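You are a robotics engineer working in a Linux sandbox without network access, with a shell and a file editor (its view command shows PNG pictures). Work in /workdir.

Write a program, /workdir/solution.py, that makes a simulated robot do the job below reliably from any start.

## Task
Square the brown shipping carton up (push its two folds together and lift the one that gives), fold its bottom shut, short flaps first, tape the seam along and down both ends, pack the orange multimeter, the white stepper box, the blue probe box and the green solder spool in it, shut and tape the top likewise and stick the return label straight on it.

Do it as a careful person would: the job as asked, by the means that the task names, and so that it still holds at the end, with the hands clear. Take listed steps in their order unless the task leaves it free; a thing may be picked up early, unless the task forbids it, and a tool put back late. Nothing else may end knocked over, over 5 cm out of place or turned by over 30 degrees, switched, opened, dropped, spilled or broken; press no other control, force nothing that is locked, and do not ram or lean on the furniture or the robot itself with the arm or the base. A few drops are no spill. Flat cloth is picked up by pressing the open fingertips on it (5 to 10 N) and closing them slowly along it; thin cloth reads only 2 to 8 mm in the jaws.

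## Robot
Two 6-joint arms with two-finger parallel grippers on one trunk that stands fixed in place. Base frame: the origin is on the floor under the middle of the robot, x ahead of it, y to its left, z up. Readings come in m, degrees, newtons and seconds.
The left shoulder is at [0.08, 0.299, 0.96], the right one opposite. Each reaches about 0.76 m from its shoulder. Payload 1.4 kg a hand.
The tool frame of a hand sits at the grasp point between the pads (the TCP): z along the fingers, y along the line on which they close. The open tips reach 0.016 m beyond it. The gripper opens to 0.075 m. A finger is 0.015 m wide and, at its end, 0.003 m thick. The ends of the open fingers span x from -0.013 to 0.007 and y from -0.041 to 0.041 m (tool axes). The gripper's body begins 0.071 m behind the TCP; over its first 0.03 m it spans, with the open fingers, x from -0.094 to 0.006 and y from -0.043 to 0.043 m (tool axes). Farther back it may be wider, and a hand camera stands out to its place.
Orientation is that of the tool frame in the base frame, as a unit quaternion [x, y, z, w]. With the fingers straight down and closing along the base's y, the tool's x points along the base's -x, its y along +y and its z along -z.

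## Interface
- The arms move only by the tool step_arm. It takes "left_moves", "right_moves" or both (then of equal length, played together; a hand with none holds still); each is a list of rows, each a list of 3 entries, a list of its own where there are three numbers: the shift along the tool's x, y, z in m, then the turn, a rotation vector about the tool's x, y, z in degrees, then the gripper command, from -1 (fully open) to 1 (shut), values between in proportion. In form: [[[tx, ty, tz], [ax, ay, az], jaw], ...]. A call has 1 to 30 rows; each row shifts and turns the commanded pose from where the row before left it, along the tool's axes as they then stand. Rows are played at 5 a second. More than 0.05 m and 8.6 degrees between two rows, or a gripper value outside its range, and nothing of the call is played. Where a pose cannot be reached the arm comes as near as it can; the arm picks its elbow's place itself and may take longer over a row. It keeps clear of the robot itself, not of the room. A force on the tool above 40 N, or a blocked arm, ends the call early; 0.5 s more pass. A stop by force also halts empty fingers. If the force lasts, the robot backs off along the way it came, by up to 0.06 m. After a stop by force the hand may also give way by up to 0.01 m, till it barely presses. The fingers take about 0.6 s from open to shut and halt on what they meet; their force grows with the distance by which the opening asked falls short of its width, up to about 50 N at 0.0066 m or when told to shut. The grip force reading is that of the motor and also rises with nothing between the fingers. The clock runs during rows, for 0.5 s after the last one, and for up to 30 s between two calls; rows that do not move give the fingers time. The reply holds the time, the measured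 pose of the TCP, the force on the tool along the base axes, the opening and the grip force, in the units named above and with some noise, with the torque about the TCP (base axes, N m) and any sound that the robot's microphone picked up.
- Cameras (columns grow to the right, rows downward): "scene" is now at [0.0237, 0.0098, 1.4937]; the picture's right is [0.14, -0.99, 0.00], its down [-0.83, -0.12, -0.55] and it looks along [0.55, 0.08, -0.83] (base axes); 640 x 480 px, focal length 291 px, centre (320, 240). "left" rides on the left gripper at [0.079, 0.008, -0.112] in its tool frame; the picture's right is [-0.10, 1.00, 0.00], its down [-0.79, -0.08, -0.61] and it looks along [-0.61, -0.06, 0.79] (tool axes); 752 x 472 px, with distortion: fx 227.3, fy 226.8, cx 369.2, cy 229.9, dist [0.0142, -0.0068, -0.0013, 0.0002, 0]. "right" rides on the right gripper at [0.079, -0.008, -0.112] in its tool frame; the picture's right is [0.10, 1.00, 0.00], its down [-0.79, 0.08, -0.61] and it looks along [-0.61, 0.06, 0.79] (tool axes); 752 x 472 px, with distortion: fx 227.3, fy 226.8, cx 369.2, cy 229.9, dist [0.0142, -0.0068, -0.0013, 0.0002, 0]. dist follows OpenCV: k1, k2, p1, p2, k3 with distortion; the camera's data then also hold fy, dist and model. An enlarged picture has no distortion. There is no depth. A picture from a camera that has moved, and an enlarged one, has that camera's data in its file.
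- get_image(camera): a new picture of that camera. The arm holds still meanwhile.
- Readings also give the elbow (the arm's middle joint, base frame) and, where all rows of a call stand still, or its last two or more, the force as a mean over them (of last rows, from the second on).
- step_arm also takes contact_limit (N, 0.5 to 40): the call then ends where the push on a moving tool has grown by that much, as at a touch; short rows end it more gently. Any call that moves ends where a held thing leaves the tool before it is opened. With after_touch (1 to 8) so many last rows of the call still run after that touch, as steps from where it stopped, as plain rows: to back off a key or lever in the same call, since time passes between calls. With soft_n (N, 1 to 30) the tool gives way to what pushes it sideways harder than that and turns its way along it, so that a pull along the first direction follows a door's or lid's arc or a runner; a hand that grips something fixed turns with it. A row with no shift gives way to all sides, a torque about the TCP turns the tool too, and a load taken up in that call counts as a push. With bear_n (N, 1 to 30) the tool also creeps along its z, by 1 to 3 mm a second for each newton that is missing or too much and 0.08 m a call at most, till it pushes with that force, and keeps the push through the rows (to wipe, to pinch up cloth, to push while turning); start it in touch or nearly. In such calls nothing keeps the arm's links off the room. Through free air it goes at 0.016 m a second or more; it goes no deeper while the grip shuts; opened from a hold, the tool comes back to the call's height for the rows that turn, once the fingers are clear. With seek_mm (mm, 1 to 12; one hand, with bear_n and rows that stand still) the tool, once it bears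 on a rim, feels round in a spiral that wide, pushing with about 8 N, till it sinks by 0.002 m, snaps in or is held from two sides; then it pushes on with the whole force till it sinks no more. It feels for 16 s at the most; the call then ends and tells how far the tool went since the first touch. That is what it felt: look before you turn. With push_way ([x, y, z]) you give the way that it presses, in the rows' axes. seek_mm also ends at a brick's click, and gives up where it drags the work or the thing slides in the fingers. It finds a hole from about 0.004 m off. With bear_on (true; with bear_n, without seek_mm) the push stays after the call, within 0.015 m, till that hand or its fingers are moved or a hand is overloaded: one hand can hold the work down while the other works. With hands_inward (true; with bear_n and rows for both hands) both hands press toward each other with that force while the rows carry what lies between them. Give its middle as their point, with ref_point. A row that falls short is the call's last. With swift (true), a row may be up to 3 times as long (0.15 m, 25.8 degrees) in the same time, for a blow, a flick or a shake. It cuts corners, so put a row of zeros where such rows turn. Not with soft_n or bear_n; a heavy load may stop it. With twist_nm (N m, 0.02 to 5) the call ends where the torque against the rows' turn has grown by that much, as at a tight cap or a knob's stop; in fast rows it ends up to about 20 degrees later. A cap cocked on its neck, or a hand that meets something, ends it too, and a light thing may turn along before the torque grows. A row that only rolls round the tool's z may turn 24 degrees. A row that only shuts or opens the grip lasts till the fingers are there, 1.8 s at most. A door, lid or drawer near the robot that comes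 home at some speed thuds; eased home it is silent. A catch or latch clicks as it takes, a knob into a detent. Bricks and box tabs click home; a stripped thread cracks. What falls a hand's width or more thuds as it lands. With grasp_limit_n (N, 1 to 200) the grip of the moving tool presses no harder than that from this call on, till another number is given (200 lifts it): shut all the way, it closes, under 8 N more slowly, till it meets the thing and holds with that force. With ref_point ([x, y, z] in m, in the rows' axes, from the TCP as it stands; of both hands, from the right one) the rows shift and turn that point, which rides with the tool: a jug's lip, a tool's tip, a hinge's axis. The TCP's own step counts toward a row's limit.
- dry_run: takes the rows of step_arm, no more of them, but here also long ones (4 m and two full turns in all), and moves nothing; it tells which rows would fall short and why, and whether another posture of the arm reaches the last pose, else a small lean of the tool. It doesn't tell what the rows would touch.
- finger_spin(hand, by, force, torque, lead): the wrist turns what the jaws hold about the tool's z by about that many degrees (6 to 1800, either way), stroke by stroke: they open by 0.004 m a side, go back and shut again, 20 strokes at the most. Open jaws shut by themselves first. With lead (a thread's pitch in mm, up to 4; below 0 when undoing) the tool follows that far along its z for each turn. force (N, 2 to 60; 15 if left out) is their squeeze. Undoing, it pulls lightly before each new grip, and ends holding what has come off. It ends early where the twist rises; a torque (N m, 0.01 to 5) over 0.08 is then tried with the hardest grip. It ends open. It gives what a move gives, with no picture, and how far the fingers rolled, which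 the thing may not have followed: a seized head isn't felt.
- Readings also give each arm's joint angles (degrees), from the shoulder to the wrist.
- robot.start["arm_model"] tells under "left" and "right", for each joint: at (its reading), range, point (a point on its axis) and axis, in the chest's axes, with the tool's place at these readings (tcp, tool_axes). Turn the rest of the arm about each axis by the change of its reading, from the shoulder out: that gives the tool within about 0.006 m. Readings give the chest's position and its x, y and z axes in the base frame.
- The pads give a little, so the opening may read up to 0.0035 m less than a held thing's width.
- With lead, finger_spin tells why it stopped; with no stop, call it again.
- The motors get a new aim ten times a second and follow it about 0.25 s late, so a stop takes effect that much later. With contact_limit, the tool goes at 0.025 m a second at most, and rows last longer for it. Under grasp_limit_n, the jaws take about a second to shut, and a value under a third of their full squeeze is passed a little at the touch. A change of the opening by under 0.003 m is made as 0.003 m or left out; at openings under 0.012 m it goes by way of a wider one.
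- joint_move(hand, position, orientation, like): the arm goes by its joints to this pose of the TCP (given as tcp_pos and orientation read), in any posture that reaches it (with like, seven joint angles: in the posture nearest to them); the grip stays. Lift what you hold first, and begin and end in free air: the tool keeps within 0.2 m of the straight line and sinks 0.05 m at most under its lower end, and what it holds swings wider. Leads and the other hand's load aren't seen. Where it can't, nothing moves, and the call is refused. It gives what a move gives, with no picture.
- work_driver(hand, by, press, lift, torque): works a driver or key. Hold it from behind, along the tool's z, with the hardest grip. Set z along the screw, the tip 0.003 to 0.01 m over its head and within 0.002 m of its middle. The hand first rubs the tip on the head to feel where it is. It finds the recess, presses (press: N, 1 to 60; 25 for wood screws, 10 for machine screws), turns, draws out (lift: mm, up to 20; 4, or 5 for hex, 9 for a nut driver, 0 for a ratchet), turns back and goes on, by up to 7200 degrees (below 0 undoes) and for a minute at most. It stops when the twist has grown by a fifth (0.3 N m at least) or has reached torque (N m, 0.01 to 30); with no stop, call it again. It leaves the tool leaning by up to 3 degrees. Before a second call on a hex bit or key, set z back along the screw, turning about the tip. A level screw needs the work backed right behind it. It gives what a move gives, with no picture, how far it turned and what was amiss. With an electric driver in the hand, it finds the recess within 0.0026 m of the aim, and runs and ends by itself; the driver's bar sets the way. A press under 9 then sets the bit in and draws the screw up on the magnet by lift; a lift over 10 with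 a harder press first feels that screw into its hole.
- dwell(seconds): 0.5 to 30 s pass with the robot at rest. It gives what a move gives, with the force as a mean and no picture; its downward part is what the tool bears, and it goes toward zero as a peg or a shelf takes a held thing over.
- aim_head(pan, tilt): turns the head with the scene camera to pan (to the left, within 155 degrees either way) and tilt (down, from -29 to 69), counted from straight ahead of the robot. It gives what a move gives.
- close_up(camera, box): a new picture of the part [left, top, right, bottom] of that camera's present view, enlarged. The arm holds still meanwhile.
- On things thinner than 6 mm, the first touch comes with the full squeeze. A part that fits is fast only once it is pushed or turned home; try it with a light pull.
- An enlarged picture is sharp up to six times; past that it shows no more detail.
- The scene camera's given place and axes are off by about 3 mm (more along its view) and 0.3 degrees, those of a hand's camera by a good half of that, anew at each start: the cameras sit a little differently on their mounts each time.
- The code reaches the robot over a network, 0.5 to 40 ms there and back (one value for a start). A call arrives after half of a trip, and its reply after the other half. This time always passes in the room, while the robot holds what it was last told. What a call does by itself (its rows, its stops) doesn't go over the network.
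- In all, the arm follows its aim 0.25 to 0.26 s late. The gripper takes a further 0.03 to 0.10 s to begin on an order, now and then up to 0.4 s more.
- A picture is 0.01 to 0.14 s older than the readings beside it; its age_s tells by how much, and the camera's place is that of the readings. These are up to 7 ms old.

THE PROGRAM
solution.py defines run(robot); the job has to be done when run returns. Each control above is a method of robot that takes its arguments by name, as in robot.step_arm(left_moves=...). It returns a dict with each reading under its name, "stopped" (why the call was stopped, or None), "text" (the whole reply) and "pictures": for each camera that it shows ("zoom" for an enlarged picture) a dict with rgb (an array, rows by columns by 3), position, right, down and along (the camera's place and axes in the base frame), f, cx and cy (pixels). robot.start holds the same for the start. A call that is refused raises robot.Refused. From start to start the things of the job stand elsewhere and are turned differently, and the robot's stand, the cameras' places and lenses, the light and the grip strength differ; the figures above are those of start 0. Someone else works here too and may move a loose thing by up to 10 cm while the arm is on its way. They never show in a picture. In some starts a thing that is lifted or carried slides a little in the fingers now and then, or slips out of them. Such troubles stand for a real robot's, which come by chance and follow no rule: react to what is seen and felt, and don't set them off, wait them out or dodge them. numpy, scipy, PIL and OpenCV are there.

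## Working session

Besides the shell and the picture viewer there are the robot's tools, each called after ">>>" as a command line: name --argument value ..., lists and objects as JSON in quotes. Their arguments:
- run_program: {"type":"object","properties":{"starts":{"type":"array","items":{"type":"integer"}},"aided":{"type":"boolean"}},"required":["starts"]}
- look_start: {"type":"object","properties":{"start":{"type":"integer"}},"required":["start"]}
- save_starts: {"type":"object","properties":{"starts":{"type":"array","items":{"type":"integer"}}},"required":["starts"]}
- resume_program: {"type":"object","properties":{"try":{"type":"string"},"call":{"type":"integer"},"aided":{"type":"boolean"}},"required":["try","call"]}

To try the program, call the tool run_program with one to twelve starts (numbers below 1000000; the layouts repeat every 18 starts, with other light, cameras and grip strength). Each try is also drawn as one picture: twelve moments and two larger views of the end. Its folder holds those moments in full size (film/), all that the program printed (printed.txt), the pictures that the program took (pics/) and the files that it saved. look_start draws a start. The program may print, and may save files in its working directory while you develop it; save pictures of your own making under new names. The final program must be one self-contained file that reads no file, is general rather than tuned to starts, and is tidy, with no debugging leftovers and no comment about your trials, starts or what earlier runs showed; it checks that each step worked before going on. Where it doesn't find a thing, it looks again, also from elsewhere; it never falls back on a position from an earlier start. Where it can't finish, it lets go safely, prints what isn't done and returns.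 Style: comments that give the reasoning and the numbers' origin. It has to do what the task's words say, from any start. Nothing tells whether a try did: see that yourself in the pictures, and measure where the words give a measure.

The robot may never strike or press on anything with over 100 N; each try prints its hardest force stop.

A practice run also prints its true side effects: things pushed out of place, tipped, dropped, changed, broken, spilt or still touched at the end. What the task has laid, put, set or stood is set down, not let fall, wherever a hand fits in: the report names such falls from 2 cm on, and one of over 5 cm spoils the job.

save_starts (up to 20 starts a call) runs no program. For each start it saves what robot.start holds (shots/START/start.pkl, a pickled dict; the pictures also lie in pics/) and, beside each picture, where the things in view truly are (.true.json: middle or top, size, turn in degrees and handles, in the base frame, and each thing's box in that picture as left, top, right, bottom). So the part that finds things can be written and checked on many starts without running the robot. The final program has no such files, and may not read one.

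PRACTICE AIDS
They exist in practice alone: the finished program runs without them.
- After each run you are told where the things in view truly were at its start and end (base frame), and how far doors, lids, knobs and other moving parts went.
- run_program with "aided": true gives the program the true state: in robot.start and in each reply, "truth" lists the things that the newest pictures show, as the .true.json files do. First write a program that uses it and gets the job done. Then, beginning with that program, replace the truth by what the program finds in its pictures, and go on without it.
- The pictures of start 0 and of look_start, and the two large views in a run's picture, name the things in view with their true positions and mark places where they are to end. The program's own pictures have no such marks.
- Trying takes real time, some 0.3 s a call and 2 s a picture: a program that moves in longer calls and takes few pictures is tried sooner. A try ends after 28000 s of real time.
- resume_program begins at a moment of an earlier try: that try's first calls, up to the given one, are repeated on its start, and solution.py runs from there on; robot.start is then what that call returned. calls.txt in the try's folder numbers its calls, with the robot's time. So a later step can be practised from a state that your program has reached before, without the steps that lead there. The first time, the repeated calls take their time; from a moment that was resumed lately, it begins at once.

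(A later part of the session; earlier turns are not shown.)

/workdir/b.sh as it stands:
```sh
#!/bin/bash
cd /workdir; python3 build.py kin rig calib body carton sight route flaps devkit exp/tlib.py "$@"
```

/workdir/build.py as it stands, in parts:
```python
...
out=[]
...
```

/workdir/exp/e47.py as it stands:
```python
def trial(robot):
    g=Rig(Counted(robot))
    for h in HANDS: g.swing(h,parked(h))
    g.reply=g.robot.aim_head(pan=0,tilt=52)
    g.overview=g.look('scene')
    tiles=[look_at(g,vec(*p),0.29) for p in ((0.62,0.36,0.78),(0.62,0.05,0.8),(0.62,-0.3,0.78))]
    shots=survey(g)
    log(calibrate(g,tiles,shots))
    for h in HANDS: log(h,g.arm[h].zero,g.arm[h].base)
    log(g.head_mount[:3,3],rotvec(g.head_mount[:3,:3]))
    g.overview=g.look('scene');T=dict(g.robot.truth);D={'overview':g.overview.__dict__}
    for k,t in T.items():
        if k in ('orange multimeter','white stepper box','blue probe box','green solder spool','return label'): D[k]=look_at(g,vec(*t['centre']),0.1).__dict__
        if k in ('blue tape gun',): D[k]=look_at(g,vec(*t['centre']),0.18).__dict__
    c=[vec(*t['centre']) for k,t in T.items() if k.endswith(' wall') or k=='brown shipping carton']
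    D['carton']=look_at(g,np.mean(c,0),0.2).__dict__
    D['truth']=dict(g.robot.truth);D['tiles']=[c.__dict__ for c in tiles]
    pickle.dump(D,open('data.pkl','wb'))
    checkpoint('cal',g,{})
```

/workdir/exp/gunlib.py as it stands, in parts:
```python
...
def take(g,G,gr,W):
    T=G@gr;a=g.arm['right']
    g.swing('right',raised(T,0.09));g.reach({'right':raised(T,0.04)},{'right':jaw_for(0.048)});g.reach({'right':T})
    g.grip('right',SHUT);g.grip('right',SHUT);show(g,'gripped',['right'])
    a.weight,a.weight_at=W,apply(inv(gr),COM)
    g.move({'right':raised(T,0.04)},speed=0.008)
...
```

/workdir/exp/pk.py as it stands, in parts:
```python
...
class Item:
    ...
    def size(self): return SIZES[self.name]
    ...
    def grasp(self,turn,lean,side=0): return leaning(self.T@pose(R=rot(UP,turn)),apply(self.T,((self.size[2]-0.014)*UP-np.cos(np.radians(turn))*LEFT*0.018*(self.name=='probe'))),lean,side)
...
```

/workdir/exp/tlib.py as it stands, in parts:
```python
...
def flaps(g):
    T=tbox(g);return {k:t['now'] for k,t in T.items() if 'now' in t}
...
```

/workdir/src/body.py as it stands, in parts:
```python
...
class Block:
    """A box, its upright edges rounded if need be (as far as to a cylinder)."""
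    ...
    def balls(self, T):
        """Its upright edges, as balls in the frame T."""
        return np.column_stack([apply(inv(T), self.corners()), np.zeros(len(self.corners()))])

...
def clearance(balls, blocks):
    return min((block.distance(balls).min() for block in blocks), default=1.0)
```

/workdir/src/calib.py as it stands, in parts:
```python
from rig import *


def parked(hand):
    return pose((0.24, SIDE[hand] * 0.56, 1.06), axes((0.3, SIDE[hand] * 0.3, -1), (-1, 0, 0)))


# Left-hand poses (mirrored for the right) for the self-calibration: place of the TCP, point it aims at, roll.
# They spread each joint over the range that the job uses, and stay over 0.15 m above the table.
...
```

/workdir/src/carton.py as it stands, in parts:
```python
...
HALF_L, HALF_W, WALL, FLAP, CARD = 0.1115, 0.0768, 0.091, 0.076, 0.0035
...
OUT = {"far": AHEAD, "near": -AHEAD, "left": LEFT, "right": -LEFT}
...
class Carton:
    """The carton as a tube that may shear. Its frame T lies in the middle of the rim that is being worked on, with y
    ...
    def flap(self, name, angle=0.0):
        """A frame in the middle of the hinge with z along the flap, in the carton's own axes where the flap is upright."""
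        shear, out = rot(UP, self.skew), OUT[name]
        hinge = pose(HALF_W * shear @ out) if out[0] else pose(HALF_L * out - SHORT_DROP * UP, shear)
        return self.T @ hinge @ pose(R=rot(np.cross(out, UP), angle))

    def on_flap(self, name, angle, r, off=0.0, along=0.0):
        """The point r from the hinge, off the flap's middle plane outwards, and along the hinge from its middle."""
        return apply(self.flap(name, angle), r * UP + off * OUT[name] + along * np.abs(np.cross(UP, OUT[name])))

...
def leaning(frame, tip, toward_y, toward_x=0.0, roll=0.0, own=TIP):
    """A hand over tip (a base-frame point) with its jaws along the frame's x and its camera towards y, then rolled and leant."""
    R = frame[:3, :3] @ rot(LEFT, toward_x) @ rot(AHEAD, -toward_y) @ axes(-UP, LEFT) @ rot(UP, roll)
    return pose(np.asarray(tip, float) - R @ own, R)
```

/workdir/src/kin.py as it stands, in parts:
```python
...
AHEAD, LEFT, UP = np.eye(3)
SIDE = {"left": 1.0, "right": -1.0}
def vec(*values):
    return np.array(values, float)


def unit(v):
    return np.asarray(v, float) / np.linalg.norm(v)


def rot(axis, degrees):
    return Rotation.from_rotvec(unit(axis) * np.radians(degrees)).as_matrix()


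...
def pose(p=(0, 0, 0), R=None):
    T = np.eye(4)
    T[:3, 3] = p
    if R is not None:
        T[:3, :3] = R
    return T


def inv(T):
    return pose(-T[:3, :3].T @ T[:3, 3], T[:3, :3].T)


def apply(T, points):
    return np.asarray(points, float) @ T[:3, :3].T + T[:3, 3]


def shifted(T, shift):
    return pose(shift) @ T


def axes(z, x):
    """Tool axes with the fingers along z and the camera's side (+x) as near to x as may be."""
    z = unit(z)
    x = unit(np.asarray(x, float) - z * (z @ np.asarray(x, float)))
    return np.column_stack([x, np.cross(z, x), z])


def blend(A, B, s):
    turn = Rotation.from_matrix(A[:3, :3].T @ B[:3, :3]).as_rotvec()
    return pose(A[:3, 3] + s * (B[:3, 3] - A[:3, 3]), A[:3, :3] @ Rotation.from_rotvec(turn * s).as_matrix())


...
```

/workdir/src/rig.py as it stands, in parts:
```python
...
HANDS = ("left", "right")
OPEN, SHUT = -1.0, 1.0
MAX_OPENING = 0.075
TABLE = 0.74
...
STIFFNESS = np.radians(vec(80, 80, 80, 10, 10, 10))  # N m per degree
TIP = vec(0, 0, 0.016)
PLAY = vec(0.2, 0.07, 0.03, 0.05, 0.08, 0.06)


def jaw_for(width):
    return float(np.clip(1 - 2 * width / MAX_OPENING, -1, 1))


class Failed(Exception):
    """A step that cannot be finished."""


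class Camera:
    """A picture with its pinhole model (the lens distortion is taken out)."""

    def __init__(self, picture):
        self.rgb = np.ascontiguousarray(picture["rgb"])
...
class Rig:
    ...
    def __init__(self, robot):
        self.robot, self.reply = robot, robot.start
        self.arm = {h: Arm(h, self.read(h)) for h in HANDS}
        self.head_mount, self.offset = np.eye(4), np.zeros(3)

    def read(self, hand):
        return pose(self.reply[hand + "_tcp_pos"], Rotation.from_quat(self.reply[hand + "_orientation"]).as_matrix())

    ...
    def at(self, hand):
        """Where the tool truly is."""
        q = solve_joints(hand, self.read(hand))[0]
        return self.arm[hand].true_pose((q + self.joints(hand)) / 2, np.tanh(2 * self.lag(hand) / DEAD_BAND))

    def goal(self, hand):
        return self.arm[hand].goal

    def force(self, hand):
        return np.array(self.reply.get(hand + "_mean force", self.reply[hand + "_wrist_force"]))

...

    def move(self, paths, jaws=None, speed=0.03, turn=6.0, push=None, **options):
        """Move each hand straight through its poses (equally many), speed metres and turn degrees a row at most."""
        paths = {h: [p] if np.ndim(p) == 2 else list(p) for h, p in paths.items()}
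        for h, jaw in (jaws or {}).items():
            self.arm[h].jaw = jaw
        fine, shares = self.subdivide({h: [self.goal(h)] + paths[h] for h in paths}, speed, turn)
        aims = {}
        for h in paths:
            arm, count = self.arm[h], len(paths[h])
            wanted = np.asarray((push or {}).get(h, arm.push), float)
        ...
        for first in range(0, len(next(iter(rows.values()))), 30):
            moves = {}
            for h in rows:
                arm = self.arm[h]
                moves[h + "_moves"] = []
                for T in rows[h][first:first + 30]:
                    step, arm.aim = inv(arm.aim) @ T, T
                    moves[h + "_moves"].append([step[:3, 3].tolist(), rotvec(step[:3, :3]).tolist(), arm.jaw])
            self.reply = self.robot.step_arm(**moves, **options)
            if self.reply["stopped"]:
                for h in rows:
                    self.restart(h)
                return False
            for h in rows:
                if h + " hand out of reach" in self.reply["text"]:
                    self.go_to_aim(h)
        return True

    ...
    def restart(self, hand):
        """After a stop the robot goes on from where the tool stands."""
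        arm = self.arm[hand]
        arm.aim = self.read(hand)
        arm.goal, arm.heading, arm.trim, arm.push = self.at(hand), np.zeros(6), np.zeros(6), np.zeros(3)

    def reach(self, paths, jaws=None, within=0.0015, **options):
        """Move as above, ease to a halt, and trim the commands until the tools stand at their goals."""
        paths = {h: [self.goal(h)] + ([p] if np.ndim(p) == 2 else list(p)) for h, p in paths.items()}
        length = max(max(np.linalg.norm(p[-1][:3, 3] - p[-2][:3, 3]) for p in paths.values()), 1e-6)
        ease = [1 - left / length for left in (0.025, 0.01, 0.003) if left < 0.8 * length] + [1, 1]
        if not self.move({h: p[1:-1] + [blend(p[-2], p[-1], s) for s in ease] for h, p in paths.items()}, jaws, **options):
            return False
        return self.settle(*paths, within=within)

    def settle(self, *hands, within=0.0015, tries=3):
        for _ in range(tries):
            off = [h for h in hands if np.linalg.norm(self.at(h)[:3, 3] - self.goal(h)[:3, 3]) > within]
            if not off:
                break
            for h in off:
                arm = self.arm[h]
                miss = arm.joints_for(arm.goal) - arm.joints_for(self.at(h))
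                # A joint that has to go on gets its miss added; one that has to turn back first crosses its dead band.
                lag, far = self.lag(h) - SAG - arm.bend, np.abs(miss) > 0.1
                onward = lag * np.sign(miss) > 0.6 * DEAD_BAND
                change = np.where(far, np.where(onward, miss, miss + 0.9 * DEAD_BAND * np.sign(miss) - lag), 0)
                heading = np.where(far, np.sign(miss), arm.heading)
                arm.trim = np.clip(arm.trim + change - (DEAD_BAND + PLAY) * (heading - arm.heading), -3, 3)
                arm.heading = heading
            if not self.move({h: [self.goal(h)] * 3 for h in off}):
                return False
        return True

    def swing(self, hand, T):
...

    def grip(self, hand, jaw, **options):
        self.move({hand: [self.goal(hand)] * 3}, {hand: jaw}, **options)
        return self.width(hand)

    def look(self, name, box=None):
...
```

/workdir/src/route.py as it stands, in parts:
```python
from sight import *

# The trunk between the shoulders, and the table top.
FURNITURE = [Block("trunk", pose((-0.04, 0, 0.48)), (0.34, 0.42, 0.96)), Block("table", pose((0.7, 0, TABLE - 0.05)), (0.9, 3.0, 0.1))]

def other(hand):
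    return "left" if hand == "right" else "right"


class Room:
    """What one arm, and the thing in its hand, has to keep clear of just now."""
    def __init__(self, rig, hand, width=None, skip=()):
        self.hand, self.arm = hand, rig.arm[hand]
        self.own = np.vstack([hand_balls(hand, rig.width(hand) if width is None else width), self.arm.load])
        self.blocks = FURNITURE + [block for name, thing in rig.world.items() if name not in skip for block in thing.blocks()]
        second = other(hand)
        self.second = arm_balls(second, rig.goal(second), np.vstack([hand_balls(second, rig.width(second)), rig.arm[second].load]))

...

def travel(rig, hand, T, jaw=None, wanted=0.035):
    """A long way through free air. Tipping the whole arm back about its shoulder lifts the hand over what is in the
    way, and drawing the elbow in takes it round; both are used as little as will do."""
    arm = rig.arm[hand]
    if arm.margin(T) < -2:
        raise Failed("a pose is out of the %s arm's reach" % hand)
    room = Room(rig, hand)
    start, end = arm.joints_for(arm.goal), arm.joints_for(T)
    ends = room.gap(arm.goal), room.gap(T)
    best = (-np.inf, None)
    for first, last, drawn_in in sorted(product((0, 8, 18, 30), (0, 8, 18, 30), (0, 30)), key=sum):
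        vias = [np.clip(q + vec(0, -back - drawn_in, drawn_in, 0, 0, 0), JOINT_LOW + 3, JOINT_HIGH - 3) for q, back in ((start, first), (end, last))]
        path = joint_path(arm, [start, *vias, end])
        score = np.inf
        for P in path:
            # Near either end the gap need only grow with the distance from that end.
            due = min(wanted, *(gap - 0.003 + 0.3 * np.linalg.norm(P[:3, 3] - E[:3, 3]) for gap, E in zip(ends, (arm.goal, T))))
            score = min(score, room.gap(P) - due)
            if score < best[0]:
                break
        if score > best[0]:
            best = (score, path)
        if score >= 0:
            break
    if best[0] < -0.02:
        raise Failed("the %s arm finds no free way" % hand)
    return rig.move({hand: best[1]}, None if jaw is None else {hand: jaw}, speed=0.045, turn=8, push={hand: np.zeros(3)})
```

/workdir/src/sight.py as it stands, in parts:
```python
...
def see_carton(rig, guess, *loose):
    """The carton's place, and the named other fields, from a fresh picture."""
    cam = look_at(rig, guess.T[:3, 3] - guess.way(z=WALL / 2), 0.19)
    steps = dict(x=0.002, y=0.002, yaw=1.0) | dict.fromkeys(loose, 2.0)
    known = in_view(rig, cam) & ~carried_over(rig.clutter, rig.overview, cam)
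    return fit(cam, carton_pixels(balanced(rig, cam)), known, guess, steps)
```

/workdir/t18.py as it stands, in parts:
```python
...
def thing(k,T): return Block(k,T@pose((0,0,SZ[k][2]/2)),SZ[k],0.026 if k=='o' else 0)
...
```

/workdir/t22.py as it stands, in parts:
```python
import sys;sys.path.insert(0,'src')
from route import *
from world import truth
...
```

```bash
cd /workdir; mkdir -p old; cp -r src old/src_086; cp b.sh old/; python3 - <<'E'
s=open('src/rig.py').read()
s=s.replace('''class Failed(Exception):
    """A step that cannot be finished."""
''','''class Failed(Exception):
    """A step that cannot be finished."""


def need(condition, otherwise):
    if not condition:
        raise Failed(otherwise)
''')
s=s.replace("        self.head_mount, self.offset = np.eye(4), np.zeros(3)\n","        self.head_mount, self.offset = np.eye(4), np.zeros(3)\n        self.world = {}\n")
s=s.replace("def move(self, paths, jaws=None, speed=0.03, turn=6.0, push=None, **options):\n        \"\"\"Move each hand straight through its poses (equally many), speed metres and turn degrees a row at most.\"\"\"",
"def move(self, paths, jaws=None, speed=0.03, turn=6.0, push=None, may_stop=False):\n        \"\"\"Move each hand straight through its poses (equally many), speed metres and turn degrees a row at most,\n        while the force that it exerts changes to push.\"\"\"")
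s=s.replace("self.robot.step_arm(**moves, **options)","self.robot.step_arm(**moves)")
s=s.replace('''                    self.restart(h)
                return False
''','''                    self.restart(h)
                need(may_stop, self.reply["stopped"])
                return False
''')
s=s.replace('''        if not self.move({h: p[1:-1] + [blend(p[-2], p[-1], s) for s in ease] for h, p in paths.items()}, jaws, **options):
            return False
        return self.settle(*paths, within=within)
''','''        self.move({h: p[1:-1] + [blend(p[-2], p[-1], s) for s in ease] for h, p in paths.items()}, jaws, **options)
        self.settle(*paths, within=within)
''')
s=s.replace('''            if not self.move({h: [self.goal(h)] * 3 for h in off}):
                return False
        return True
''','''            self.move({h: [self.goal(h)] * 3 for h in off})
''')
s=s.replace('''        if self.reply["stopped"]:
            self.restart(hand)

''','''        if self.reply["stopped"]:
            self.restart(hand)
            raise Failed(self.reply["stopped"])

''')
s=s.replace('''    def grip(self, hand, jaw, **options):
        self.move({hand: [self.goal(hand)] * 3}, {hand: jaw}, **options)
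        return self.width(hand)
''','''    def press(self, pushes, rows=3, **options):
        """Stay in place and change the forces that the hands exert."""
        return self.move({h: [self.goal(h)] * rows for h in pushes}, push=pushes, **options)

    def shut(self, hand):
        """Shut the jaws (they take up to 1.1 s) and give the width of what they hold."""
        self.move({hand: [self.goal(hand)] * 6}, {hand: SHUT})
        return self.width(hand)

    def open(self, hand, width):
        """Open the jaws; the first call may end early as the held thing leaves them."""
        for may_stop in (True, False):
            if self.move({hand: [self.goal(hand)] * 3}, {hand: jaw_for(width)}, may_stop=may_stop):
                break
        self.arm[hand].load, self.arm[hand].weight = np.zeros((0, 4)), 0.0
''')
s=s.replace('''    def force(self, hand):''','''    def miss(self, hand):
        """How far the point that does the pushing is from where it should be."""
        return apply(self.at(hand), self.arm[hand].push_at) - apply(self.goal(hand), self.arm[hand].push_at)

    def force(self, hand):''')
s=s.replace("TIP = vec(0, 0, 0.016)\nPLAY = vec(0.2, 0.07, 0.03, 0.05, 0.08, 0.06)\n","PLAY = vec(0.2, 0.07, 0.03, 0.05, 0.08, 0.06)\nTIP = vec(0, 0, 0.016)\nNO_PUSH = np.zeros(3)\n")
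open('src/rig.py','w').write(s)
s=open('src/route.py').read()
a=s.index('# The trunk between');b=s.index('def other')
s=s[:a].replace('from sight import *','from things import *')+'\n'+s[b:]
s=s.replace("FURNITURE + [block","[block")
s=s.replace("def travel(rig, hand, T, jaw=None, wanted=0.035):","def travel(rig, hand, T, jaw=None, speed=0.045, wanted=0.035):")
s=s.replace('''    if arm.margin(T) < -2:
        raise Failed("a pose is out of the %s arm's reach" % hand)
''','''    need(arm.margin(T) > -2, "a pose is out of the %s arm's reach" % hand)
''').replace('''    if best[0] < -0.02:
        raise Failed("the %s arm finds no free way" % hand)
    return rig.move({hand: best[1]}, None if jaw is None else {hand: jaw}, speed=0.045, turn=8, push={hand: np.zeros(3)})
''','''    need(best[0] > -0.02, "the %s arm finds no free way" % hand)
    rig.move({hand: best[1]}, None if jaw is None else {hand: jaw}, speed=speed, turn=speed * 180, push={hand: NO_PUSH})


def parked(hand):
    """High and to the side, out of the head camera's view of the table."""
    return pose((0.24, SIDE[hand] * 0.56, 1.06), axes((0.3, SIDE[hand] * 0.3, -1), (-1, 0, 0)))


def park(rig, *hands):
    for hand in hands:
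        if not np.allclose(rig.goal(hand), parked(hand), atol=0.01):
            travel(rig, hand, parked(hand))


def best_way(rig, ways, width=0.0, skip=(), enough=(12, 0.012)):
    """Of the ways (cost, hand, poses, result), the one that best keeps the joints off their limits and the arm off
    other things: a degree or a millimetre short of enough counts as one unit of cost. None if there is none."""
    rooms = {hand: Room(rig, hand, width, skip) for hand in HANDS}
    best = (np.inf, None)
    for cost, hand, poses, result in sorted(ways, key=lambda way: way[0]):
        if cost >= best[0]:
            break
        margin = min(rig.arm[hand].margin(T) for T in poses)
        cost += max(0, enough[0] - margin)
        if margin > 0 and cost < best[0]:
            gap = min(rooms[hand].gap(T) for T in poses)
            cost += 1000 * max(0, enough[1] - gap)
            if gap > 0.002 and cost < best[0]:
                best = (cost, result)
    return best[1]
''')
open('src/route.py','w').write(s)
s=open('src/calib.py').read()
a=s.index('def parked');b=s.index('# Left-hand poses')
s=s[:a].replace('from rig import *','from route import *').rstrip()+'\n\n'+s[b:]
open('src/calib.py','w').write(s)
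E
cat > src/things.py <<'E'
from carton import *

# Sizes in m, measured on the things: the first is the one that the jaws span.
ITEMS = {"multimeter": (0.056, 0.11, 0.031), "stepper box": (0.052, 0.052, 0.038), "probe box": (0.04, 0.07, 0.024), "spool": (0.052, 0.052, 0.028)}
LABEL_LENGTH, LABEL_WIDTH, FEEDER_HEIGHT = 0.114, 0.076, 0.075
# The tape gun's frame is in the middle of its handle: x towards the roller, z along the roller's axis.
HANDLE_WIDTH, ROLLER, ROLLER_RADIUS = 0.022, vec(0.229, -0.033, 0), 0.012
ROLL, ROLL_RADIUS = vec(0.123, 0.027, 0), 0.054


class Fixed:
    def __init__(self, *blocks):
        self.parts = list(blocks)

    def blocks(self):
        return self.parts


@dataclass
class Loose:
    """A thing that lies on the table."""
    x: float
    y: float
    yaw: float
    height = 0.0

    @property
    def T(self):
        return pose((self.x, self.y, TABLE + self.height), rot(UP, self.yaw))


@dataclass
class Item(Loose):
    name: str = ""
    size: tuple = ()

    def blocks(self):
        return [Block(self.name, self.T @ pose(self.size[2] / 2 * UP), self.size, self.size[0] / 2 * (self.name == "spool"))]


class Feeder(Loose):
    """Its frame is in the middle of the label, with x away from the end that juts out."""
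    height = FEEDER_HEIGHT

    def blocks(self):
        return [Block("label", self.T, (LABEL_LENGTH, LABEL_WIDTH, 0.001)),
                Block("feeder", self.T @ pose((0.026, 0, -FEEDER_HEIGHT / 2)), (0.118, 0.12, FEEDER_HEIGHT), 0.006)]


def gun_blocks(T):
    return [Block("roll", T @ pose(ROLL), (2 * ROLL_RADIUS, 2 * ROLL_RADIUS, 0.054), ROLL_RADIUS),
            Block("handle", T, (0.125, HANDLE_WIDTH, 0.028)), Block("head", T @ pose((0.21, -0.02, 0)), (0.07, 0.05, 0.056))]


class Gun(Loose):
    """It lies on the flat of its roll."""
    height = 0.031

    def blocks(self):
        return gun_blocks(self.T)


def apart(thing, others):
    """The gap between a thing and the nearest of the others, from their corners."""
    def corners(blocks):
        return np.vstack([block.balls(np.eye(4)) for block in blocks])
    own, theirs = thing.blocks(), [block for each in others for block in each.blocks()]
    return min(clearance(corners(own), theirs), clearance(corners(theirs), own))


def loose_and_standing(world, *skip):
    """All that stands on the table."""
    return [thing for name, thing in world.items() if name not in ("table", "trunk") + skip]
E
cat > src/shape.py <<'E'
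from find import *

# Where the carton stands to be turned over: far enough out for level hands, short of the leaflet.
TUMBLE_PLACE = dict(x=0.51, y=-0.02, yaw=0.0)


def note(rig, **changes):
    """Tell the world model what has just been done to the carton."""
    rig.world["carton"] = replace(rig.world["carton"], **changes)
    return rig.world["carton"]


def work_place(rig, ahead, left, yaw):
    return dict(x=rig.place[0] + ahead, y=rig.place[1] + left, yaw=yaw)


def between(box, place, share):
    return replace(box, **{key: getattr(box, key) + share * (value - getattr(box, key)) for key, value in place.items()})


def middle(box):
    return box.T @ pose(-WALL / 2 * UP)


def tumbled(box, pitch, depth, lift):
    """The middle of a carton that is pitched forwards and would, without the lift, just touch the table."""
    low = depth * abs(np.cos(np.radians(pitch))) + (HALF_W + CARD / 2) * abs(np.sin(np.radians(pitch)))
    return pose((box.x, box.y, TABLE + low + lift), rot(UP, box.yaw) @ rot(LEFT, pitch))


def hover(rig, plan):
    """Bring the hands to the poses and openings that plan(carton) gives. The carton may be moved meanwhile."""
    for _ in range(4):
        for hand, (T, width) in plan(rig.world["carton"]).items():
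            rig.arm[hand].push_at = TIP
            travel(rig, hand, T, jaw_for(width))
        if not carton_moved(rig):
            return rig.world["carton"]
    raise Failed("the carton does not stay in its place")


def pinch(rig, hand, grasp, back, opening=0.04):
    """Take a flap between the jaws at grasp(carton), coming in against back (in the carton's axes)."""
    box = hover(rig, lambda box: {hand: (shifted(grasp(box), box.way(*back)), opening)})
    rig.reach({hand: grasp(box)}, speed=0.015)
    need(0.0012 < rig.shut(hand) < 0.006, "the %s hand has missed its flap" % hand)
    return box


def let_go(rig, hand, back, opening=0.03):
    rig.press({hand: NO_PUSH}, 2)
    rig.open(hand, opening)
    rig.move({hand: shifted(rig.goal(hand), back)}, speed=0.02)


def slide(rig, hand, place):
    """Take the carton, held by a flap, across the table; 3 mm of lift keep its edges from catching."""
    box = rig.world["carton"]
    own = inv(box.T) @ rig.goal(hand)
    path = [between(box, place, share).T @ own for share in np.linspace(0, 1, 7)]
    rig.press({hand: NO_PUSH}, 2)
    rig.move({hand: [shifted(T, 0.003 * UP) for T in path] + path[-1:]}, speed=0.008, turn=3)
    rig.settle(hand)
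    note(rig, **place)
    return see_carton(rig)


# Squaring. The left fingertips stand on the table against the left fold; the upper tip of the slightly open right
# hand goes into the groove of the right fold, which is the one that can rise.
PRY_OPENING = 0.013
FOLD_TIP = {"left": vec(0.005, -0.003, 0.016), "right": vec(0.005, PRY_OPENING / 2 + 0.003, 0.016)}


def seat(box):
    """A frame on the table under the middle of the wall that the carton lies on."""
    return pose((box.x, box.y, TABLE), rot(UP, box.yaw)) @ pose(-HALF_W * np.sin(np.radians(box.skew)) * LEFT)


def at_fold(S, hand, style, y, z):
    along, lean, tilt = style
    R = S[:3, :3] @ rot(AHEAD, -SIDE[hand] * lean) @ rot(LEFT, -tilt) @ axes(-UP, -AHEAD)
    return pose(apply(S, (along, y, z)) - R @ FOLD_TIP[hand], R)


def fold_arc(angle):
    """Where the right fingertip is (across, up) when the right wall has risen by this angle."""
    return -0.108 - 0.15 * np.cos(np.radians(angle)), 0.0035 + 0.15 * np.sin(np.radians(angle))


def fold_styles(rig, box):
    """For each hand the place along the fold, the outward lean and the forward tilt that it can use here."""
    S, styles = seat(box), {}
    stations = {"left": [(0.12, 0.003), (0.1, 0.003), (-0.01, 0.015)],
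                "right": [(-0.272, 0.0095), fold_arc(45), fold_arc(90), fold_arc(90) - vec(0.11, 0), fold_arc(137) - vec(0.11, 0)]}
    for hand, points in stations.items():
        ways = [(200 * abs(along) + 0.3 * abs(lean - 30) + 0.1 * abs(tilt - 30), hand, [at_fold(S, hand, (along, lean, tilt), *p) for p in points], (along, lean, tilt))
                for along, lean, tilt in product((0, -0.015, 0.015), (30, 22) if hand == "left" else (30,), (30, 20, 10, 0, 40))]
        styles[hand] = best_way(rig, ways, PRY_OPENING, skip=("carton", "table"))
        need(styles[hand], "the %s hand has no room at the carton's fold" % hand)
    return styles


def square_up(rig):
    box = see_carton(rig, "skew")
    if abs(box.skew) < 12:
        return
    risen = max(0.0, 90 + box.skew)
    start = {"left": vec(0.106, 0.003), "right": vec(-0.2615, 0.0095) if risen < 8 else vec(*fold_arc(risen))}

    def tips(box, out, up):
        return {h: at_fold(seat(box), h, style, *(start[h] + (SIDE[h] * out, up))) for h, style in fold_styles(rig, box).items()}

    def pushes(left, right):
        return {"left": S[:3, :3] @ left, "right": S[:3, :3] @ right}

    box = hover(rig, lambda box: {h: (T, PRY_OPENING * (h == "right")) for h, T in tips(box, 0.012, 0.05).items()})
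    S, style = seat(box), fold_styles(rig, box)
    for hand in HANDS:
        rig.arm[hand].push_at = FOLD_TIP[hand]
    rig.reach(tips(box, 0.01, 0.015), speed=0.015)
    rig.reach(tips(box, 0.008, 0.004))
    rig.move({h: [T] * 3 for h, T in tips(box, 0.008, 0).items()}, push=pushes((0, 0, -2), (0, 0, -2)))
    rig.move(tips(box, 0, 0), speed=0.003, push=pushes((0, -3, -2), (0, 3, -2)))
    if risen < 8:
        # The flat creases hold until the squeeze is some 15 N with the fold lifted by a centimetre.
        rig.press(pushes((0, -8, -6), (0, 8, -2)), 4)
        paths = {"left": [rig.goal("left")] * 4, "right": [shifted(rig.goal("right"), 0.012 * UP)] * 4}
        for force in (8, 11, 13, 15, 17, 19):
            if not rig.move(paths, push=pushes((0, -force, -6), (0, force, 0)), may_stop=True):
                break
            if apply(inv(S) @ rig.at("right"), FOLD_TIP["right"])[2] > 0.022:
                break
    # The squeeze has shifted the carton a little: the left fingertips tell where its fold is now.
    S = S @ pose((apply(inv(S) @ rig.at("left"), FOLD_TIP["left"])[1] - 0.1015) * LEFT)

    def swing_wall(angles, forces, left=None, bear=0.0, down=0.0):
        # The push leads from the rising fold to the anchored one, so that the carton is neither lifted nor dragged.
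        leads = [force * unit((0, 0.22 + 0.15 * np.cos(a), -0.15 * np.sin(a))) for a, force in zip(np.radians(angles), forces)]
        paths = {"right": [at_fold(S, "right", style["right"], *fold_arc(a)) for a in angles]}
        if left is not None:
            paths["left"] = [at_fold(S, "left", style["left"], *left)] * len(angles)
        rig.move(paths, speed=0.008, push={"right": [S[:3, :3] @ lead - down * UP for lead in leads],
                                           "left": [S[:3, :3] @ vec(0, -0.7 * lead[1], -bear) for lead in leads]})

    for angles in ((12, 12, 20, 20, 30), (45, 60, 75, 90, 90)):
        angles = np.maximum(angles, risen)
        swing_wall(angles, np.interp(angles, (12, 20, 30, 45, 60, 75), (16, 13, 9, 7, 5, 4)), (0.1005, 0.003), bear=6)
        note(rig, skew=angles[-1] - 90.0)
        note(rig, **dict(zip("xy", apply(S, HALF_W * np.sin(np.radians(angles[-1] - 90)) * LEFT))))
        need(abs(see_carton(rig, "skew").skew + 90 - angles[-1]) < 15, "the carton has not opened")
    # Card springs back by half of its bend, so it is bent 45 degrees past square. To have room for that, the carton
    # first goes to the right end of the patch that it lay on.
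    swing_wall([90] * 2, [3] * 2, (0.1035, 0.003))
    swing_wall([90] * 2, [3] * 2, (0.1025, 0.015))
    S = S @ pose(-0.11 * LEFT)
    swing_wall([90] * 2, [3] * 2, (0.1005, 0.015))
    swing_wall([92] * 2, [2] * 2, down=5)
    rig.move({"left": [at_fold(S, "left", style["left"], *p) for p in ((0.12, 0.035), (0.21, 0.14))]}, push={"left": NO_PUSH})
    swing_wall((105, 120, 130, 138, 138, 138), [2] * 6, down=4)
    swing_wall((130, 115, 100, 85, 70), [0] * 5)
    rig.move({"right": shifted(rig.goal("right"), S[:3, :3] @ vec(0, -0.03, 0.06))})
    note(rig, x=S[0, 3], y=S[1, 3], skew=-6.0)
    park(rig, *HANDS)
    need(abs(see_carton(rig, "skew").skew) < 12, "the carton has not stayed square")


def raising(box, place, hand, lean, pitch):
    """The grasp on the upper long flap of the lying carton, and the path that stands it up with that end on top.
    The hand comes pitched down a little; as its jaws shut, the carton tips by as much on its far edge."""
    def own(pitch):
        return inv(middle(box)) @ leaning(box.T, box.on_flap("far", 0, 0.045, 0, SIDE[hand] * (lean - 25) / 1000), SIDE[hand] * lean, pitch, 90 - 90 * SIDE[hand])

    depth = WALL / 2 + (CARD / 2 if box.under else FLAP)
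    edge = apply(middle(box), (-HALF_W - CARD / 2, 0, -depth))
    x, y, _ = edge + rot(box.way(y=1), pitch) @ (middle(box)[:3, 3] - edge)
    path = [tumbled(between(replace(box, x=x, y=y), place, min(1, 1.3 * share)), (pitch - 90) * (1 - share), depth,
                    0.025 * abs(np.sin(np.pi * share)) ** 0.6) @ own(0) for share in np.linspace(0, 1, 9)]
    return [shifted(middle(box) @ own(pitch), -0.003 * UP)] + path


def stand_up(rig):
    box = see_carton(rig, "skew", any_way_up=True)
    if not box.lying:
        return
    place = work_place(rig, -0.015, 0.03, 0.0)
    ways = [(abs(pitch - 15) + 0.1 * abs(lean - 40), hand, raising(box, place, hand, lean, pitch), (hand, lean, pitch))
            for hand, lean, pitch in product(HANDS, (25, 35, 45, 55, 62), (10, 15, 20, 25))]
    way = best_way(rig, ways, 0.05, skip=("carton",))
    need(way, "no hand can raise the carton where it lies")
    hand = way[0]
    box = pinch(rig, hand, lambda box: raising(box, place, *way)[0], (0.012, 0.03 * SIDE[hand], 0.05), 0.05)
    rig.move({hand: raising(box, place, *way)[1:]}, speed=0.01, turn=4)
    rig.settle(hand)
    box = note(rig, lying=False, **place)
    let_go(rig, hand, box.way(0, 0.02 * SIDE[hand], 0.06))
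    park(rig, hand)
    need(not see_carton(rig, "skew", any_way_up=True).lying, "the carton has not stood up")


def clasp(rig, hands_at, places, width, own):
    """Squeeze the carton between its end walls with 8 N and take its middle through the places(carton).
    hands_at(out) gives both hands in the frame of that middle, out from the walls."""
    def both(C, out):
        return {h: C @ T for h, T in hands_at(out).items()}

    box = hover(rig, lambda box: {h: (shifted(T, 0.06 * UP), width) for h, T in both(middle(box), 0.03).items()})
    path = places(box)
    for hand in HANDS:
        rig.arm[hand].push_at = own[hand]
    rig.reach({h: [T, both(middle(box), 0.012)[h]] for h, T in both(middle(box), 0.025).items()}, speed=0.02)
    rig.move(both(middle(box), 0), speed=0.004)
    rig.press({h: -SIDE[h] * box.way(y=8) for h in HANDS}, 4)
    rig.move({h: [both(C, 0)[h] for C in path] for h in HANDS}, speed=0.008, turn=3, push={h: [-SIDE[h] * 8 * C[:3, 1] for C in path] for h in HANDS})
    rig.press(dict.fromkeys(HANDS, NO_PUSH), 4)
    rig.move(both(path[-1], 0.025), speed=0.008)
    rig.move({h: shifted(T, 0.1 * UP) for h, T in both(path[-1], 0.035).items()})


def swivel(rig, place):
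    """Turn the shut carton on the table, between the fingertips' straight edges, and then shift it."""
    def places(box):
        turned = [replace(box, yaw=yaw) for yaw in np.linspace(box.yaw, place["yaw"], 6)]
        return [shifted(middle(b), 0.003 * UP) for b in turned + [replace(box, **place)]] + [middle(replace(box, **place))]

    def fingers(hand, lean, tilt, out=0.0):
        return leaning(np.eye(4), (0, SIDE[hand] * (HALF_L + CARD / 2 + out), 0.01), SIDE[hand] * lean, tilt, 90 + 90 * SIDE[hand] * np.sign(40 - lean), edge(lean))

    def edge(lean):
        # The straight edge of the fingers takes a small lean; the slanted edge needs a large one.
        return vec(0.004 if lean < 40 else -0.007, 0, 0.016)

    style = {}
    for hand in HANDS:
        ways = [(0.1 * abs(tilt + 20) + 0.05 * lean, hand, [C @ fingers(hand, lean, tilt) for C in places(rig.world["carton"])], (lean, tilt))
                for lean, tilt in product((22, 35, 58), (0, -20, -40, -60, -75))]
        style[hand] = best_way(rig, ways, 0.04, skip=("carton",))
        need(style[hand], "the %s hand cannot turn the carton" % hand)
    clasp(rig, lambda out: {h: fingers(h, *style[h], out) for h in HANDS}, places, 0.04, {h: edge(style[h][0]) for h in HANDS})
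    note(rig, **place)
    park(rig, *HANDS)
    return see_carton(rig)


def tip_over(rig):
    """Lay the carton, taped end up, on its far side. Each open hand straddles a near upright edge, and the edge of
    its outer pad, which grips where the fingers' backs would slide, bears on the end wall."""
    box = see_carton(rig, any_way_up=True)
    if box.lying:
        return
    if abs(box.yaw) > 8 or np.hypot(box.x - TUMBLE_PLACE["x"], box.y - TUMBLE_PLACE["y"]) > 0.02:
        need(abs(swivel(rig, TUMBLE_PLACE).yaw) < 12, "the carton has not turned")
    turns = {h: rot(LEFT, 15) @ rot(UP, -SIDE[h] * 38) @ axes(AHEAD, -UP) for h in HANDS}
    pads = {h: vec(-0.0015, np.sign(R[1, 1]) * SIDE[h] * MAX_OPENING / 2, 0.016) for h, R in turns.items()}

    def hands_at(out):
        return {h: pose(vec(0.03 - HALF_W - 0.4 * out, SIDE[h] * (HALF_L + CARD / 2 + out), -0.005) - R @ pads[h], R) for h, R in turns.items()}

    def places(box):
        steps = [(pitch, 0.02) for pitch in (0, 10, 20, 30, 45, 60, 75)] + [(90, 0.015), (90, 0)]
        return [tumbled(replace(box, x=box.x - 0.06 * pitch / 90), pitch, WALL / 2 + FLAP, lift) for pitch, lift in steps]

    clasp(rig, hands_at, places, MAX_OPENING, pads)
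    box = rig.world["carton"]
    rig.world["carton"] = Carton(box.x - 0.06, box.y, box.yaw, -box.skew, lying=True, under=90)
    park(rig, *HANDS)
    need(see_carton(rig, any_way_up=True).lying, "the carton has not tipped over")
E
cat > src/flaps.py <<'E'
from shape import *


def crease_force(name, angle):
    """What a fingertip 0.06 m from the hinge has to push with; a crease is stiffest just before it breaks."""
    if name in ("far", "near"):
        return np.interp(angle, (0, 15, 30, 60, 90), (0, 7, 8, 5, 4))
    return 4.2 * min(1, angle / 12)


def push_flap(rig, hand, name, finger, angles, forces=None):
    """Take a flap through these angles with a fingertip, while the other hand pushes back as hard."""
    box, holder = rig.world["carton"], other(hand)
    forces = [crease_force(name, a) for a in angles] if forces is None else forces
    # The push stays flatter than the flap's normal, so that friction never drags the fingertip down to the hinge.
    slopes = np.interp(angles, (0, 30, 60, 90, 180), (-5, 8, 45, 90, 180))
    pushes = np.array([-force * box.flap(name, slope)[:3, :3] @ OUT[name] for slope, force in zip(slopes, forces)])
    bearing = rig.arm[holder].push * UP
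    rig.move({hand: [finger(box, a) for a in angles], holder: [rig.goal(holder)] * len(angles)}, speed=0.008,
             push={hand: pushes, holder: bearing - pushes * (1, 1, 0)})


def come_to_flap(rig, hand, finger, angle, width):
    """Bring the fingertip to just outside a flap that stands at this angle."""
    box = hover(rig, lambda box: {hand: (shifted(finger(box, angle, 0.03), 0.04 * UP), width)})
    rig.reach({hand: finger(box, angle, 0.022)})
    rig.move({hand: finger(box, angle, 0.008)}, speed=0.008)


def far_corner(box, angle=0.0):
    """The left hand on the left corner of the far flap, low enough to stay out of the right hand's way."""
    return leaning(box.flap("far", angle), box.on_flap("far", angle, 0.035, 0, 0.082), 62)


def crease_short(rig, hand):
    """Bend the short flap on this hand's side well into the carton: from 122 degrees it springs back to about 60."""
    def finger(box, angle, off=0.006):
        reach = np.interp(angle, (0, 45, 90), (0.056, 0.066, 0.06))
        return leaning(box.T, box.on_flap(hand, angle, reach, off, 0.055), SIDE[hand] * 32, -20, 90 - 90 * SIDE[hand])

    come_to_flap(rig, hand, finger, 0, 0.0)
    for angles in ((0, 7, 15, 22, 30), (45, 60), (75, 90, 105, 122)):
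        push_flap(rig, hand, hand, finger, angles)
    push_flap(rig, hand, hand, finger, (100, 75, 55), (2, 0, 0))
    box = note(rig, **{hand: 60.0})
    rig.move({hand: shifted(rig.goal(hand), box.way(0, 0.03 * SIDE[hand], 0.07))})


def shut_short_flaps(rig):
    """Crease both short flaps, press them down and trap them under the far long flap."""
    box = see_carton(rig, "skew")
    if box.far > 20:
        return
    if box.left < 45:
        pinch(rig, "right", lambda box: leaning(box.T, box.on_flap("far", 0, 0.048, 0, -0.035), -50, 0, 180), (0, 0, 0.06))
        see_carton(rig, "skew")
        crease_short(rig, "left")
        see_carton(rig, "skew")
    pinch(rig, "left", far_corner, (0, 0.05, 0.03))
    if rig.arm["right"].jaw == SHUT:
        let_go(rig, "right", 0.07 * UP)
    if slide(rig, "left", work_place(rig, -0.015, -0.01, 10.0)).right < 45:
        crease_short(rig, "right")

    def bridge(box, z):
        # The fingers' slanted edges, laid level, span the gap between the two flaps.
        return leaning(box.T, apply(box.T, (-0.027, 0.056, z)), -40, own=vec(-0.008, 0, 0.016))

    see_carton(rig, "skew")
    box = hover(rig, lambda box: {"right": (bridge(box, 0.11), 0.0)})
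    rig.arm["right"].push_at = vec(-0.05, 0, -0.02)
    rig.reach({"right": bridge(box, 0.05)})
    rig.move({"right": [bridge(box, -0.008)] * 3}, speed=0.008, push={"right": -6 * UP})
    need(rig.miss("right")[2] < 0.012, "the short flaps have not gone down")
    rig.press({"left": -5 * UP}, 2)
    rig.move({"left": [far_corner(box, a) for a in (8, 15, 22, 30, 30, 40, 50)]}, speed=0.008, turn=4)
    rig.move({"right": [bridge(box, 0.02), shifted(bridge(box, 0.13), box.way(-0.015))]}, speed=0.012, push={"right": NO_PUSH})
    note(rig, far=50.0, left=85.0, right=85.0)
    park(rig, "right")
    # From 72 degrees the far flap springs back to about 35, which still holds the short ones.
    rig.move({"left": [far_corner(box, a) for a in (58, 65, 72, 72)]}, speed=0.008, turn=4)
    rig.move({"left": [far_corner(box, a) for a in (60, 48, 36)]}, speed=0.01, push={"left": NO_PUSH})
    let_go(rig, "left", box.way(0, 0.05, 0.02), 0.02)
    note(rig, far=35.0)
    park(rig, "left")
    need(see_carton(rig, "far").far > 20, "the far flap has not stayed bent")


def shut_long_flaps(rig):
    """Turn the carton so that the seam suits the tape gun, and crease both long flaps flat."""
    if see_carton(rig, "far", "near").near > 25:
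        return
    pinch(rig, "right", lambda box: leaning(box.T, box.on_flap("near", 0, 0.045), -15, 0, 180), (0, 0, 0.06))
    box = slide(rig, "right", work_place(rig, 0, 0, 55.0))
    inner_tip = vec(0, -0.039, 0.016)

    def left_finger(box, angle, off=0.004):
        reach = np.interp(angle, (30, 60, 90), (0.064, 0.066, 0.062))
        return leaning(box.T, box.on_flap("far", angle, reach, off, 0.03), 45, np.interp(angle, (0, 90), (10, 25)), 0, inner_tip)

    def right_finger(box, angle, off=0.005):
        return leaning(box.T, box.on_flap("near", angle, np.interp(angle, (0, 45, 90), (0.058, 0.066, 0.058)), off), -12, -45, -90)

    # The near flap jams on the short ones unless the far flap holds them right down.
    come_to_flap(rig, "left", left_finger, min(box.far, 45) - 5, MAX_OPENING)
    rig.arm["left"].push_at = inner_tip
    push_flap(rig, "left", "far", left_finger, (45, 60, 75, 90, 90), (2, 5, 5.5, 6, 6))
    rig.press({"left": -10 * UP}, 2, jaws={"left": jaw_for(0.064)})
    need(abs(rig.miss("left")[2]) < 0.012, "the far flap has not gone down")
    note(rig, far=90.0, left=90.0, right=90.0)
    let_go(rig, "right", 0.07 * UP)
    come_to_flap(rig, "right", right_finger, 0, 0.0)
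    for angles in ((0, 7, 15), (22, 30), (45, 60), (75, 90, 90)):
        push_flap(rig, "right", "near", right_finger, angles)
    box = note(rig, far=50.0, near=42.0)
    rig.move({"right": [right_finger(box, a) for a in (70, 50, 40)] + [right_finger(box, 40, 0.04)]}, speed=0.01, push={"right": NO_PUSH})
    rig.move({"left": shifted(rig.goal("left"), box.way(0.02, 0, 0.08))}, speed=0.01, push={"left": NO_PUSH})
    park(rig, *HANDS)
    box = see_carton(rig, "far", "near")
    need(min(box.far, box.near) > 25, "a long flap has not stayed bent")
E
cat > src/tape.py <<'E'
from flaps import *

# The gun's weight in N (from the arm's sag under it) and the point where it acts.
GUN_WEIGHT, GUN_BALANCE = 4.0, vec(0.11, 0.01, 0)


def handle_grasp(tilt, along, camera_side):
    return pose((along, 0, -0.005), axes(rot(LEFT, -tilt) @ -UP, camera_side * AHEAD))


# Taping needs the camera on the roll's side of the hand. The wrist cannot turn that far where the gun is found, so
# the gun is first laid down across with the other grasp; that also clears the carton's place.
CARRY_GRASP, WORK_GRASP = handle_grasp(0, 0.02, -1), handle_grasp(15, 0.04, 1)
GUN_OPENING = 0.048


def hold_gun(rig, grasp):
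    """Let the arm's model know the gun in its jaws; grasp is the tool's pose in the gun's frame."""
    arm, rig.gun_grasp = rig.arm["right"], grasp
    arm.weight, arm.weight_at, arm.push_at = GUN_WEIGHT, apply(inv(grasp), GUN_BALANCE), apply(inv(grasp), ROLLER)
    arm.load = np.vstack([block.balls(grasp) for block in gun_blocks(np.eye(4))])


def take_gun(rig, grasp):
    gun = come_over(rig, "right", "gun", lambda gun: shifted(gun.T @ grasp, 0.06 * UP), GUN_OPENING)
    rig.reach({"right": gun.T @ grasp}, speed=0.02)
    need(abs(rig.shut("right") - HANDLE_WIDTH) < 0.004, "the right hand has missed the tape gun")
    hold_gun(rig, grasp)
    del rig.world["gun"]
    rig.move({"right": shifted(gun.T @ grasp, 0.04 * UP)}, speed=0.008)


def put_gun(rig, gun):
    travel(rig, "right", shifted(gun.T @ rig.gun_grasp, 0.04 * UP), speed=0.025)
    hold_gun(rig, see_held_gun(rig))
    T = gun.T @ rig.gun_grasp
    rig.reach({"right": [shifted(T, 0.02 * UP), shifted(T, 0.002 * UP)]}, speed=0.008)
    rig.arm["right"].weight = 0.0
    rig.move({"right": [T] * 3})
    rig.open("right", GUN_OPENING)
    rig.world["gun"] = gun
    rig.move({"right": shifted(rig.goal("right"), 0.07 * UP)})
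    park(rig, "right")


def gun_place(rig, guns, grasps, others):
    """The best of these (cost, gun) that has room among the others and that the hand can take by all the grasps."""
    ways = []
    for cost, gun in guns:
        poses = [shifted(gun.T @ grasp, up * UP) for grasp in grasps for up in (0, 0.06)]
        if apply(gun.T, ROLL)[0] > rig.table_edge + ROLL_RADIUS and min(rig.arm["right"].margin(T) for T in poses) > 1:
            gap = apart(gun, others)
            if gap > 0.006:
                ways.append((cost + 600 * max(0, 0.025 - gap), "right", poses, gun))
    return best_way(rig, ways, GUN_OPENING, skip=("gun", "carton", "table"), enough=(7, 0.012))


def gun_rest(rig):
    """A place for the gun that is clear of all the places that the carton will take."""
    box = replace(rig.world["carton"], lying=False)
    cartons = [replace(box, **work_place(rig, 0, 0, yaw)) for yaw in (-38, 0, 20, 38, 55)] + [replace(box, **TUMBLE_PLACE)]
    guns = [(0.0, Gun(x, y, yaw)) for x, y, yaw in product(np.arange(0.26, 0.51, 0.02), np.arange(-0.54, -0.17, 0.02), (-100, -85, -70, -55, 40, 52, 64, 76, 88))]
    gun = gun_place(rig, guns, (CARRY_GRASP, WORK_GRASP), loose_and_standing(rig.world, "gun", "carton") + cartons)
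    need(gun, "there is no free place for the tape gun")
    return gun


def lay_gun_ready(rig):
    rest = gun_rest(rig)
    take_gun(rig, CARRY_GRASP)
    put_gun(rig, rest)


def put_gun_back(rig):
    """Back to where it was found, or up to 0.03 m from there if the carton now stands too near."""
    home = rig.gun_home
    guns = [(400 * np.hypot(dx, dy) + 0.3 * abs(turn), Gun(home.x + dx, home.y + dy, home.yaw + turn))
            for dx, dy, turn in product((0, -0.015, 0.015), (0, -0.012, -0.025), (0, -5, 5))]
    gun = gun_place(rig, guns, (CARRY_GRASP,), loose_and_standing(rig.world, "gun"))
    need(gun, "the tape gun's place is taken")
    take_gun(rig, CARRY_GRASP)
    put_gun(rig, gun)
    gun = find(rig, "gun")
    need(np.linalg.norm(apply(gun.T, ROLL) - apply(home.T, ROLL)) < 0.045, "the tape gun is not back in its place")


def hold_flaps_astride(rig):
    """One left fingertip on each long flap, at the end that is taped last."""
    def fingers(box, z):
        return leaning(box.T, apply(box.T, (0, 0.06, z + CARD / 2)), 50)

    box = hover(rig, lambda box: {"left": (fingers(box, 0.1), MAX_OPENING)})
    rig.reach({"left": fingers(box, 0.065)})
    for z, force, width in ((0.04, 2, 0.075), (0.02, 6, 0.065), (0.005, 9, 0.055), (0.002, 12, 0.05)):
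        rig.move({"left": [fingers(box, z)] * 2}, {"left": jaw_for(width)}, speed=0.008, push={"left": -force * UP})
    need(abs(rig.miss("left")[2]) < 0.012, "the long flaps have not gone down")
    return note(rig, far=90.0, near=90.0, left=90.0, right=90.0)


def hold_beside_seam(rig, box):
    """Once the tape holds the flaps, the left hand makes way for the gun and only steadies the carton."""
    R = box.T[:3, :3] @ axes(rot(UP, 37) @ rot(LEFT, 57) @ -UP, -UP) @ rot(UP, -70)

    def fingers(z):
        return pose(apply(box.T, (0.058, 0.03, z + CARD / 2)) - R @ TIP, R)

    lift_off(rig, "left", box.way(0, 0.03, 0.04))
    rig.move({"left": fingers(0.04)}, {"left": SHUT})
    rig.reach({"left": fingers(0.012)})
    rig.move({"left": [fingers(0.002)] * 3}, speed=0.005, push={"left": -12 * UP})


def lift_off(rig, hand, back):
    start = rig.goal(hand)
    rig.move({hand: [shifted(start, 0.003 * UP)] * 2}, push={hand: NO_PUSH})
    rig.move({hand: shifted(start, back)})


def tape_seam(rig):
    """One strip: up the far end wall, along the seam and down the near end wall, rolled on with 4 N."""
    def gun_at(y, z, tilt):
        # The roller's middle is at (y, z) in the carton's frame; the handle stands upright, tilted back by tilt.
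        R = box.T[:3, :3] @ rot(AHEAD, tilt) @ np.column_stack([-UP, -LEFT, -AHEAD])
        return pose(apply(box.T, (0, y, z + CARD / 2)) - R @ ROLLER, R) @ rig.gun_grasp

    def roll(points, along=0.0, down=0.0, speed=0.005):
        rig.move({"right": [gun_at(*point) for point in points]}, speed=speed, turn=3, push={"right": box.way(0, along, -down)})

    box = see_carton(rig, "far", "near")
    take_gun(rig, WORK_GRASP)
    rig.move({"right": shifted(rig.goal("right"), 0.14 * UP)}, speed=0.02)
    box = hold_flaps_astride(rig)
    # The legs from the top and from the bottom stop just short of the wall's middle.
    end, top, leg = HALF_L + ROLLER_RADIUS, ROLLER_RADIUS - 0.002, -0.041
    travel(rig, "right", gun_at(-end - 0.02, 0.05, 5), speed=0.025)
    hold_gun(rig, see_held_gun(rig))
    rig.reach({"right": [gun_at(-end - 0.02, leg + 0.01, 5), gun_at(-end - 0.008, leg, 5)]}, speed=0.01)
    roll([(-end, leg, 5)] * 4, along=4, speed=0.004)
    roll([(-end, -0.008, 5)] * 2, along=4)
    roll([(-end, -0.008, 5)] * 2)
    roll([(-end, top + 0.005, 5), (0.022 - end, top + 0.004, 5)])
    roll([(0.022 - end, top, 5)] * 3, down=4)
    roll([(-0.04, top, 5)] * 2, down=4)
    hold_beside_seam(rig, box)
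    roll([(0.1, top, -25)] * 2, down=4, speed=0.008)
    roll([(0.108, top, -30)] * 2, down=4)
    roll([(0.108, top + 0.003, -30)] * 2)
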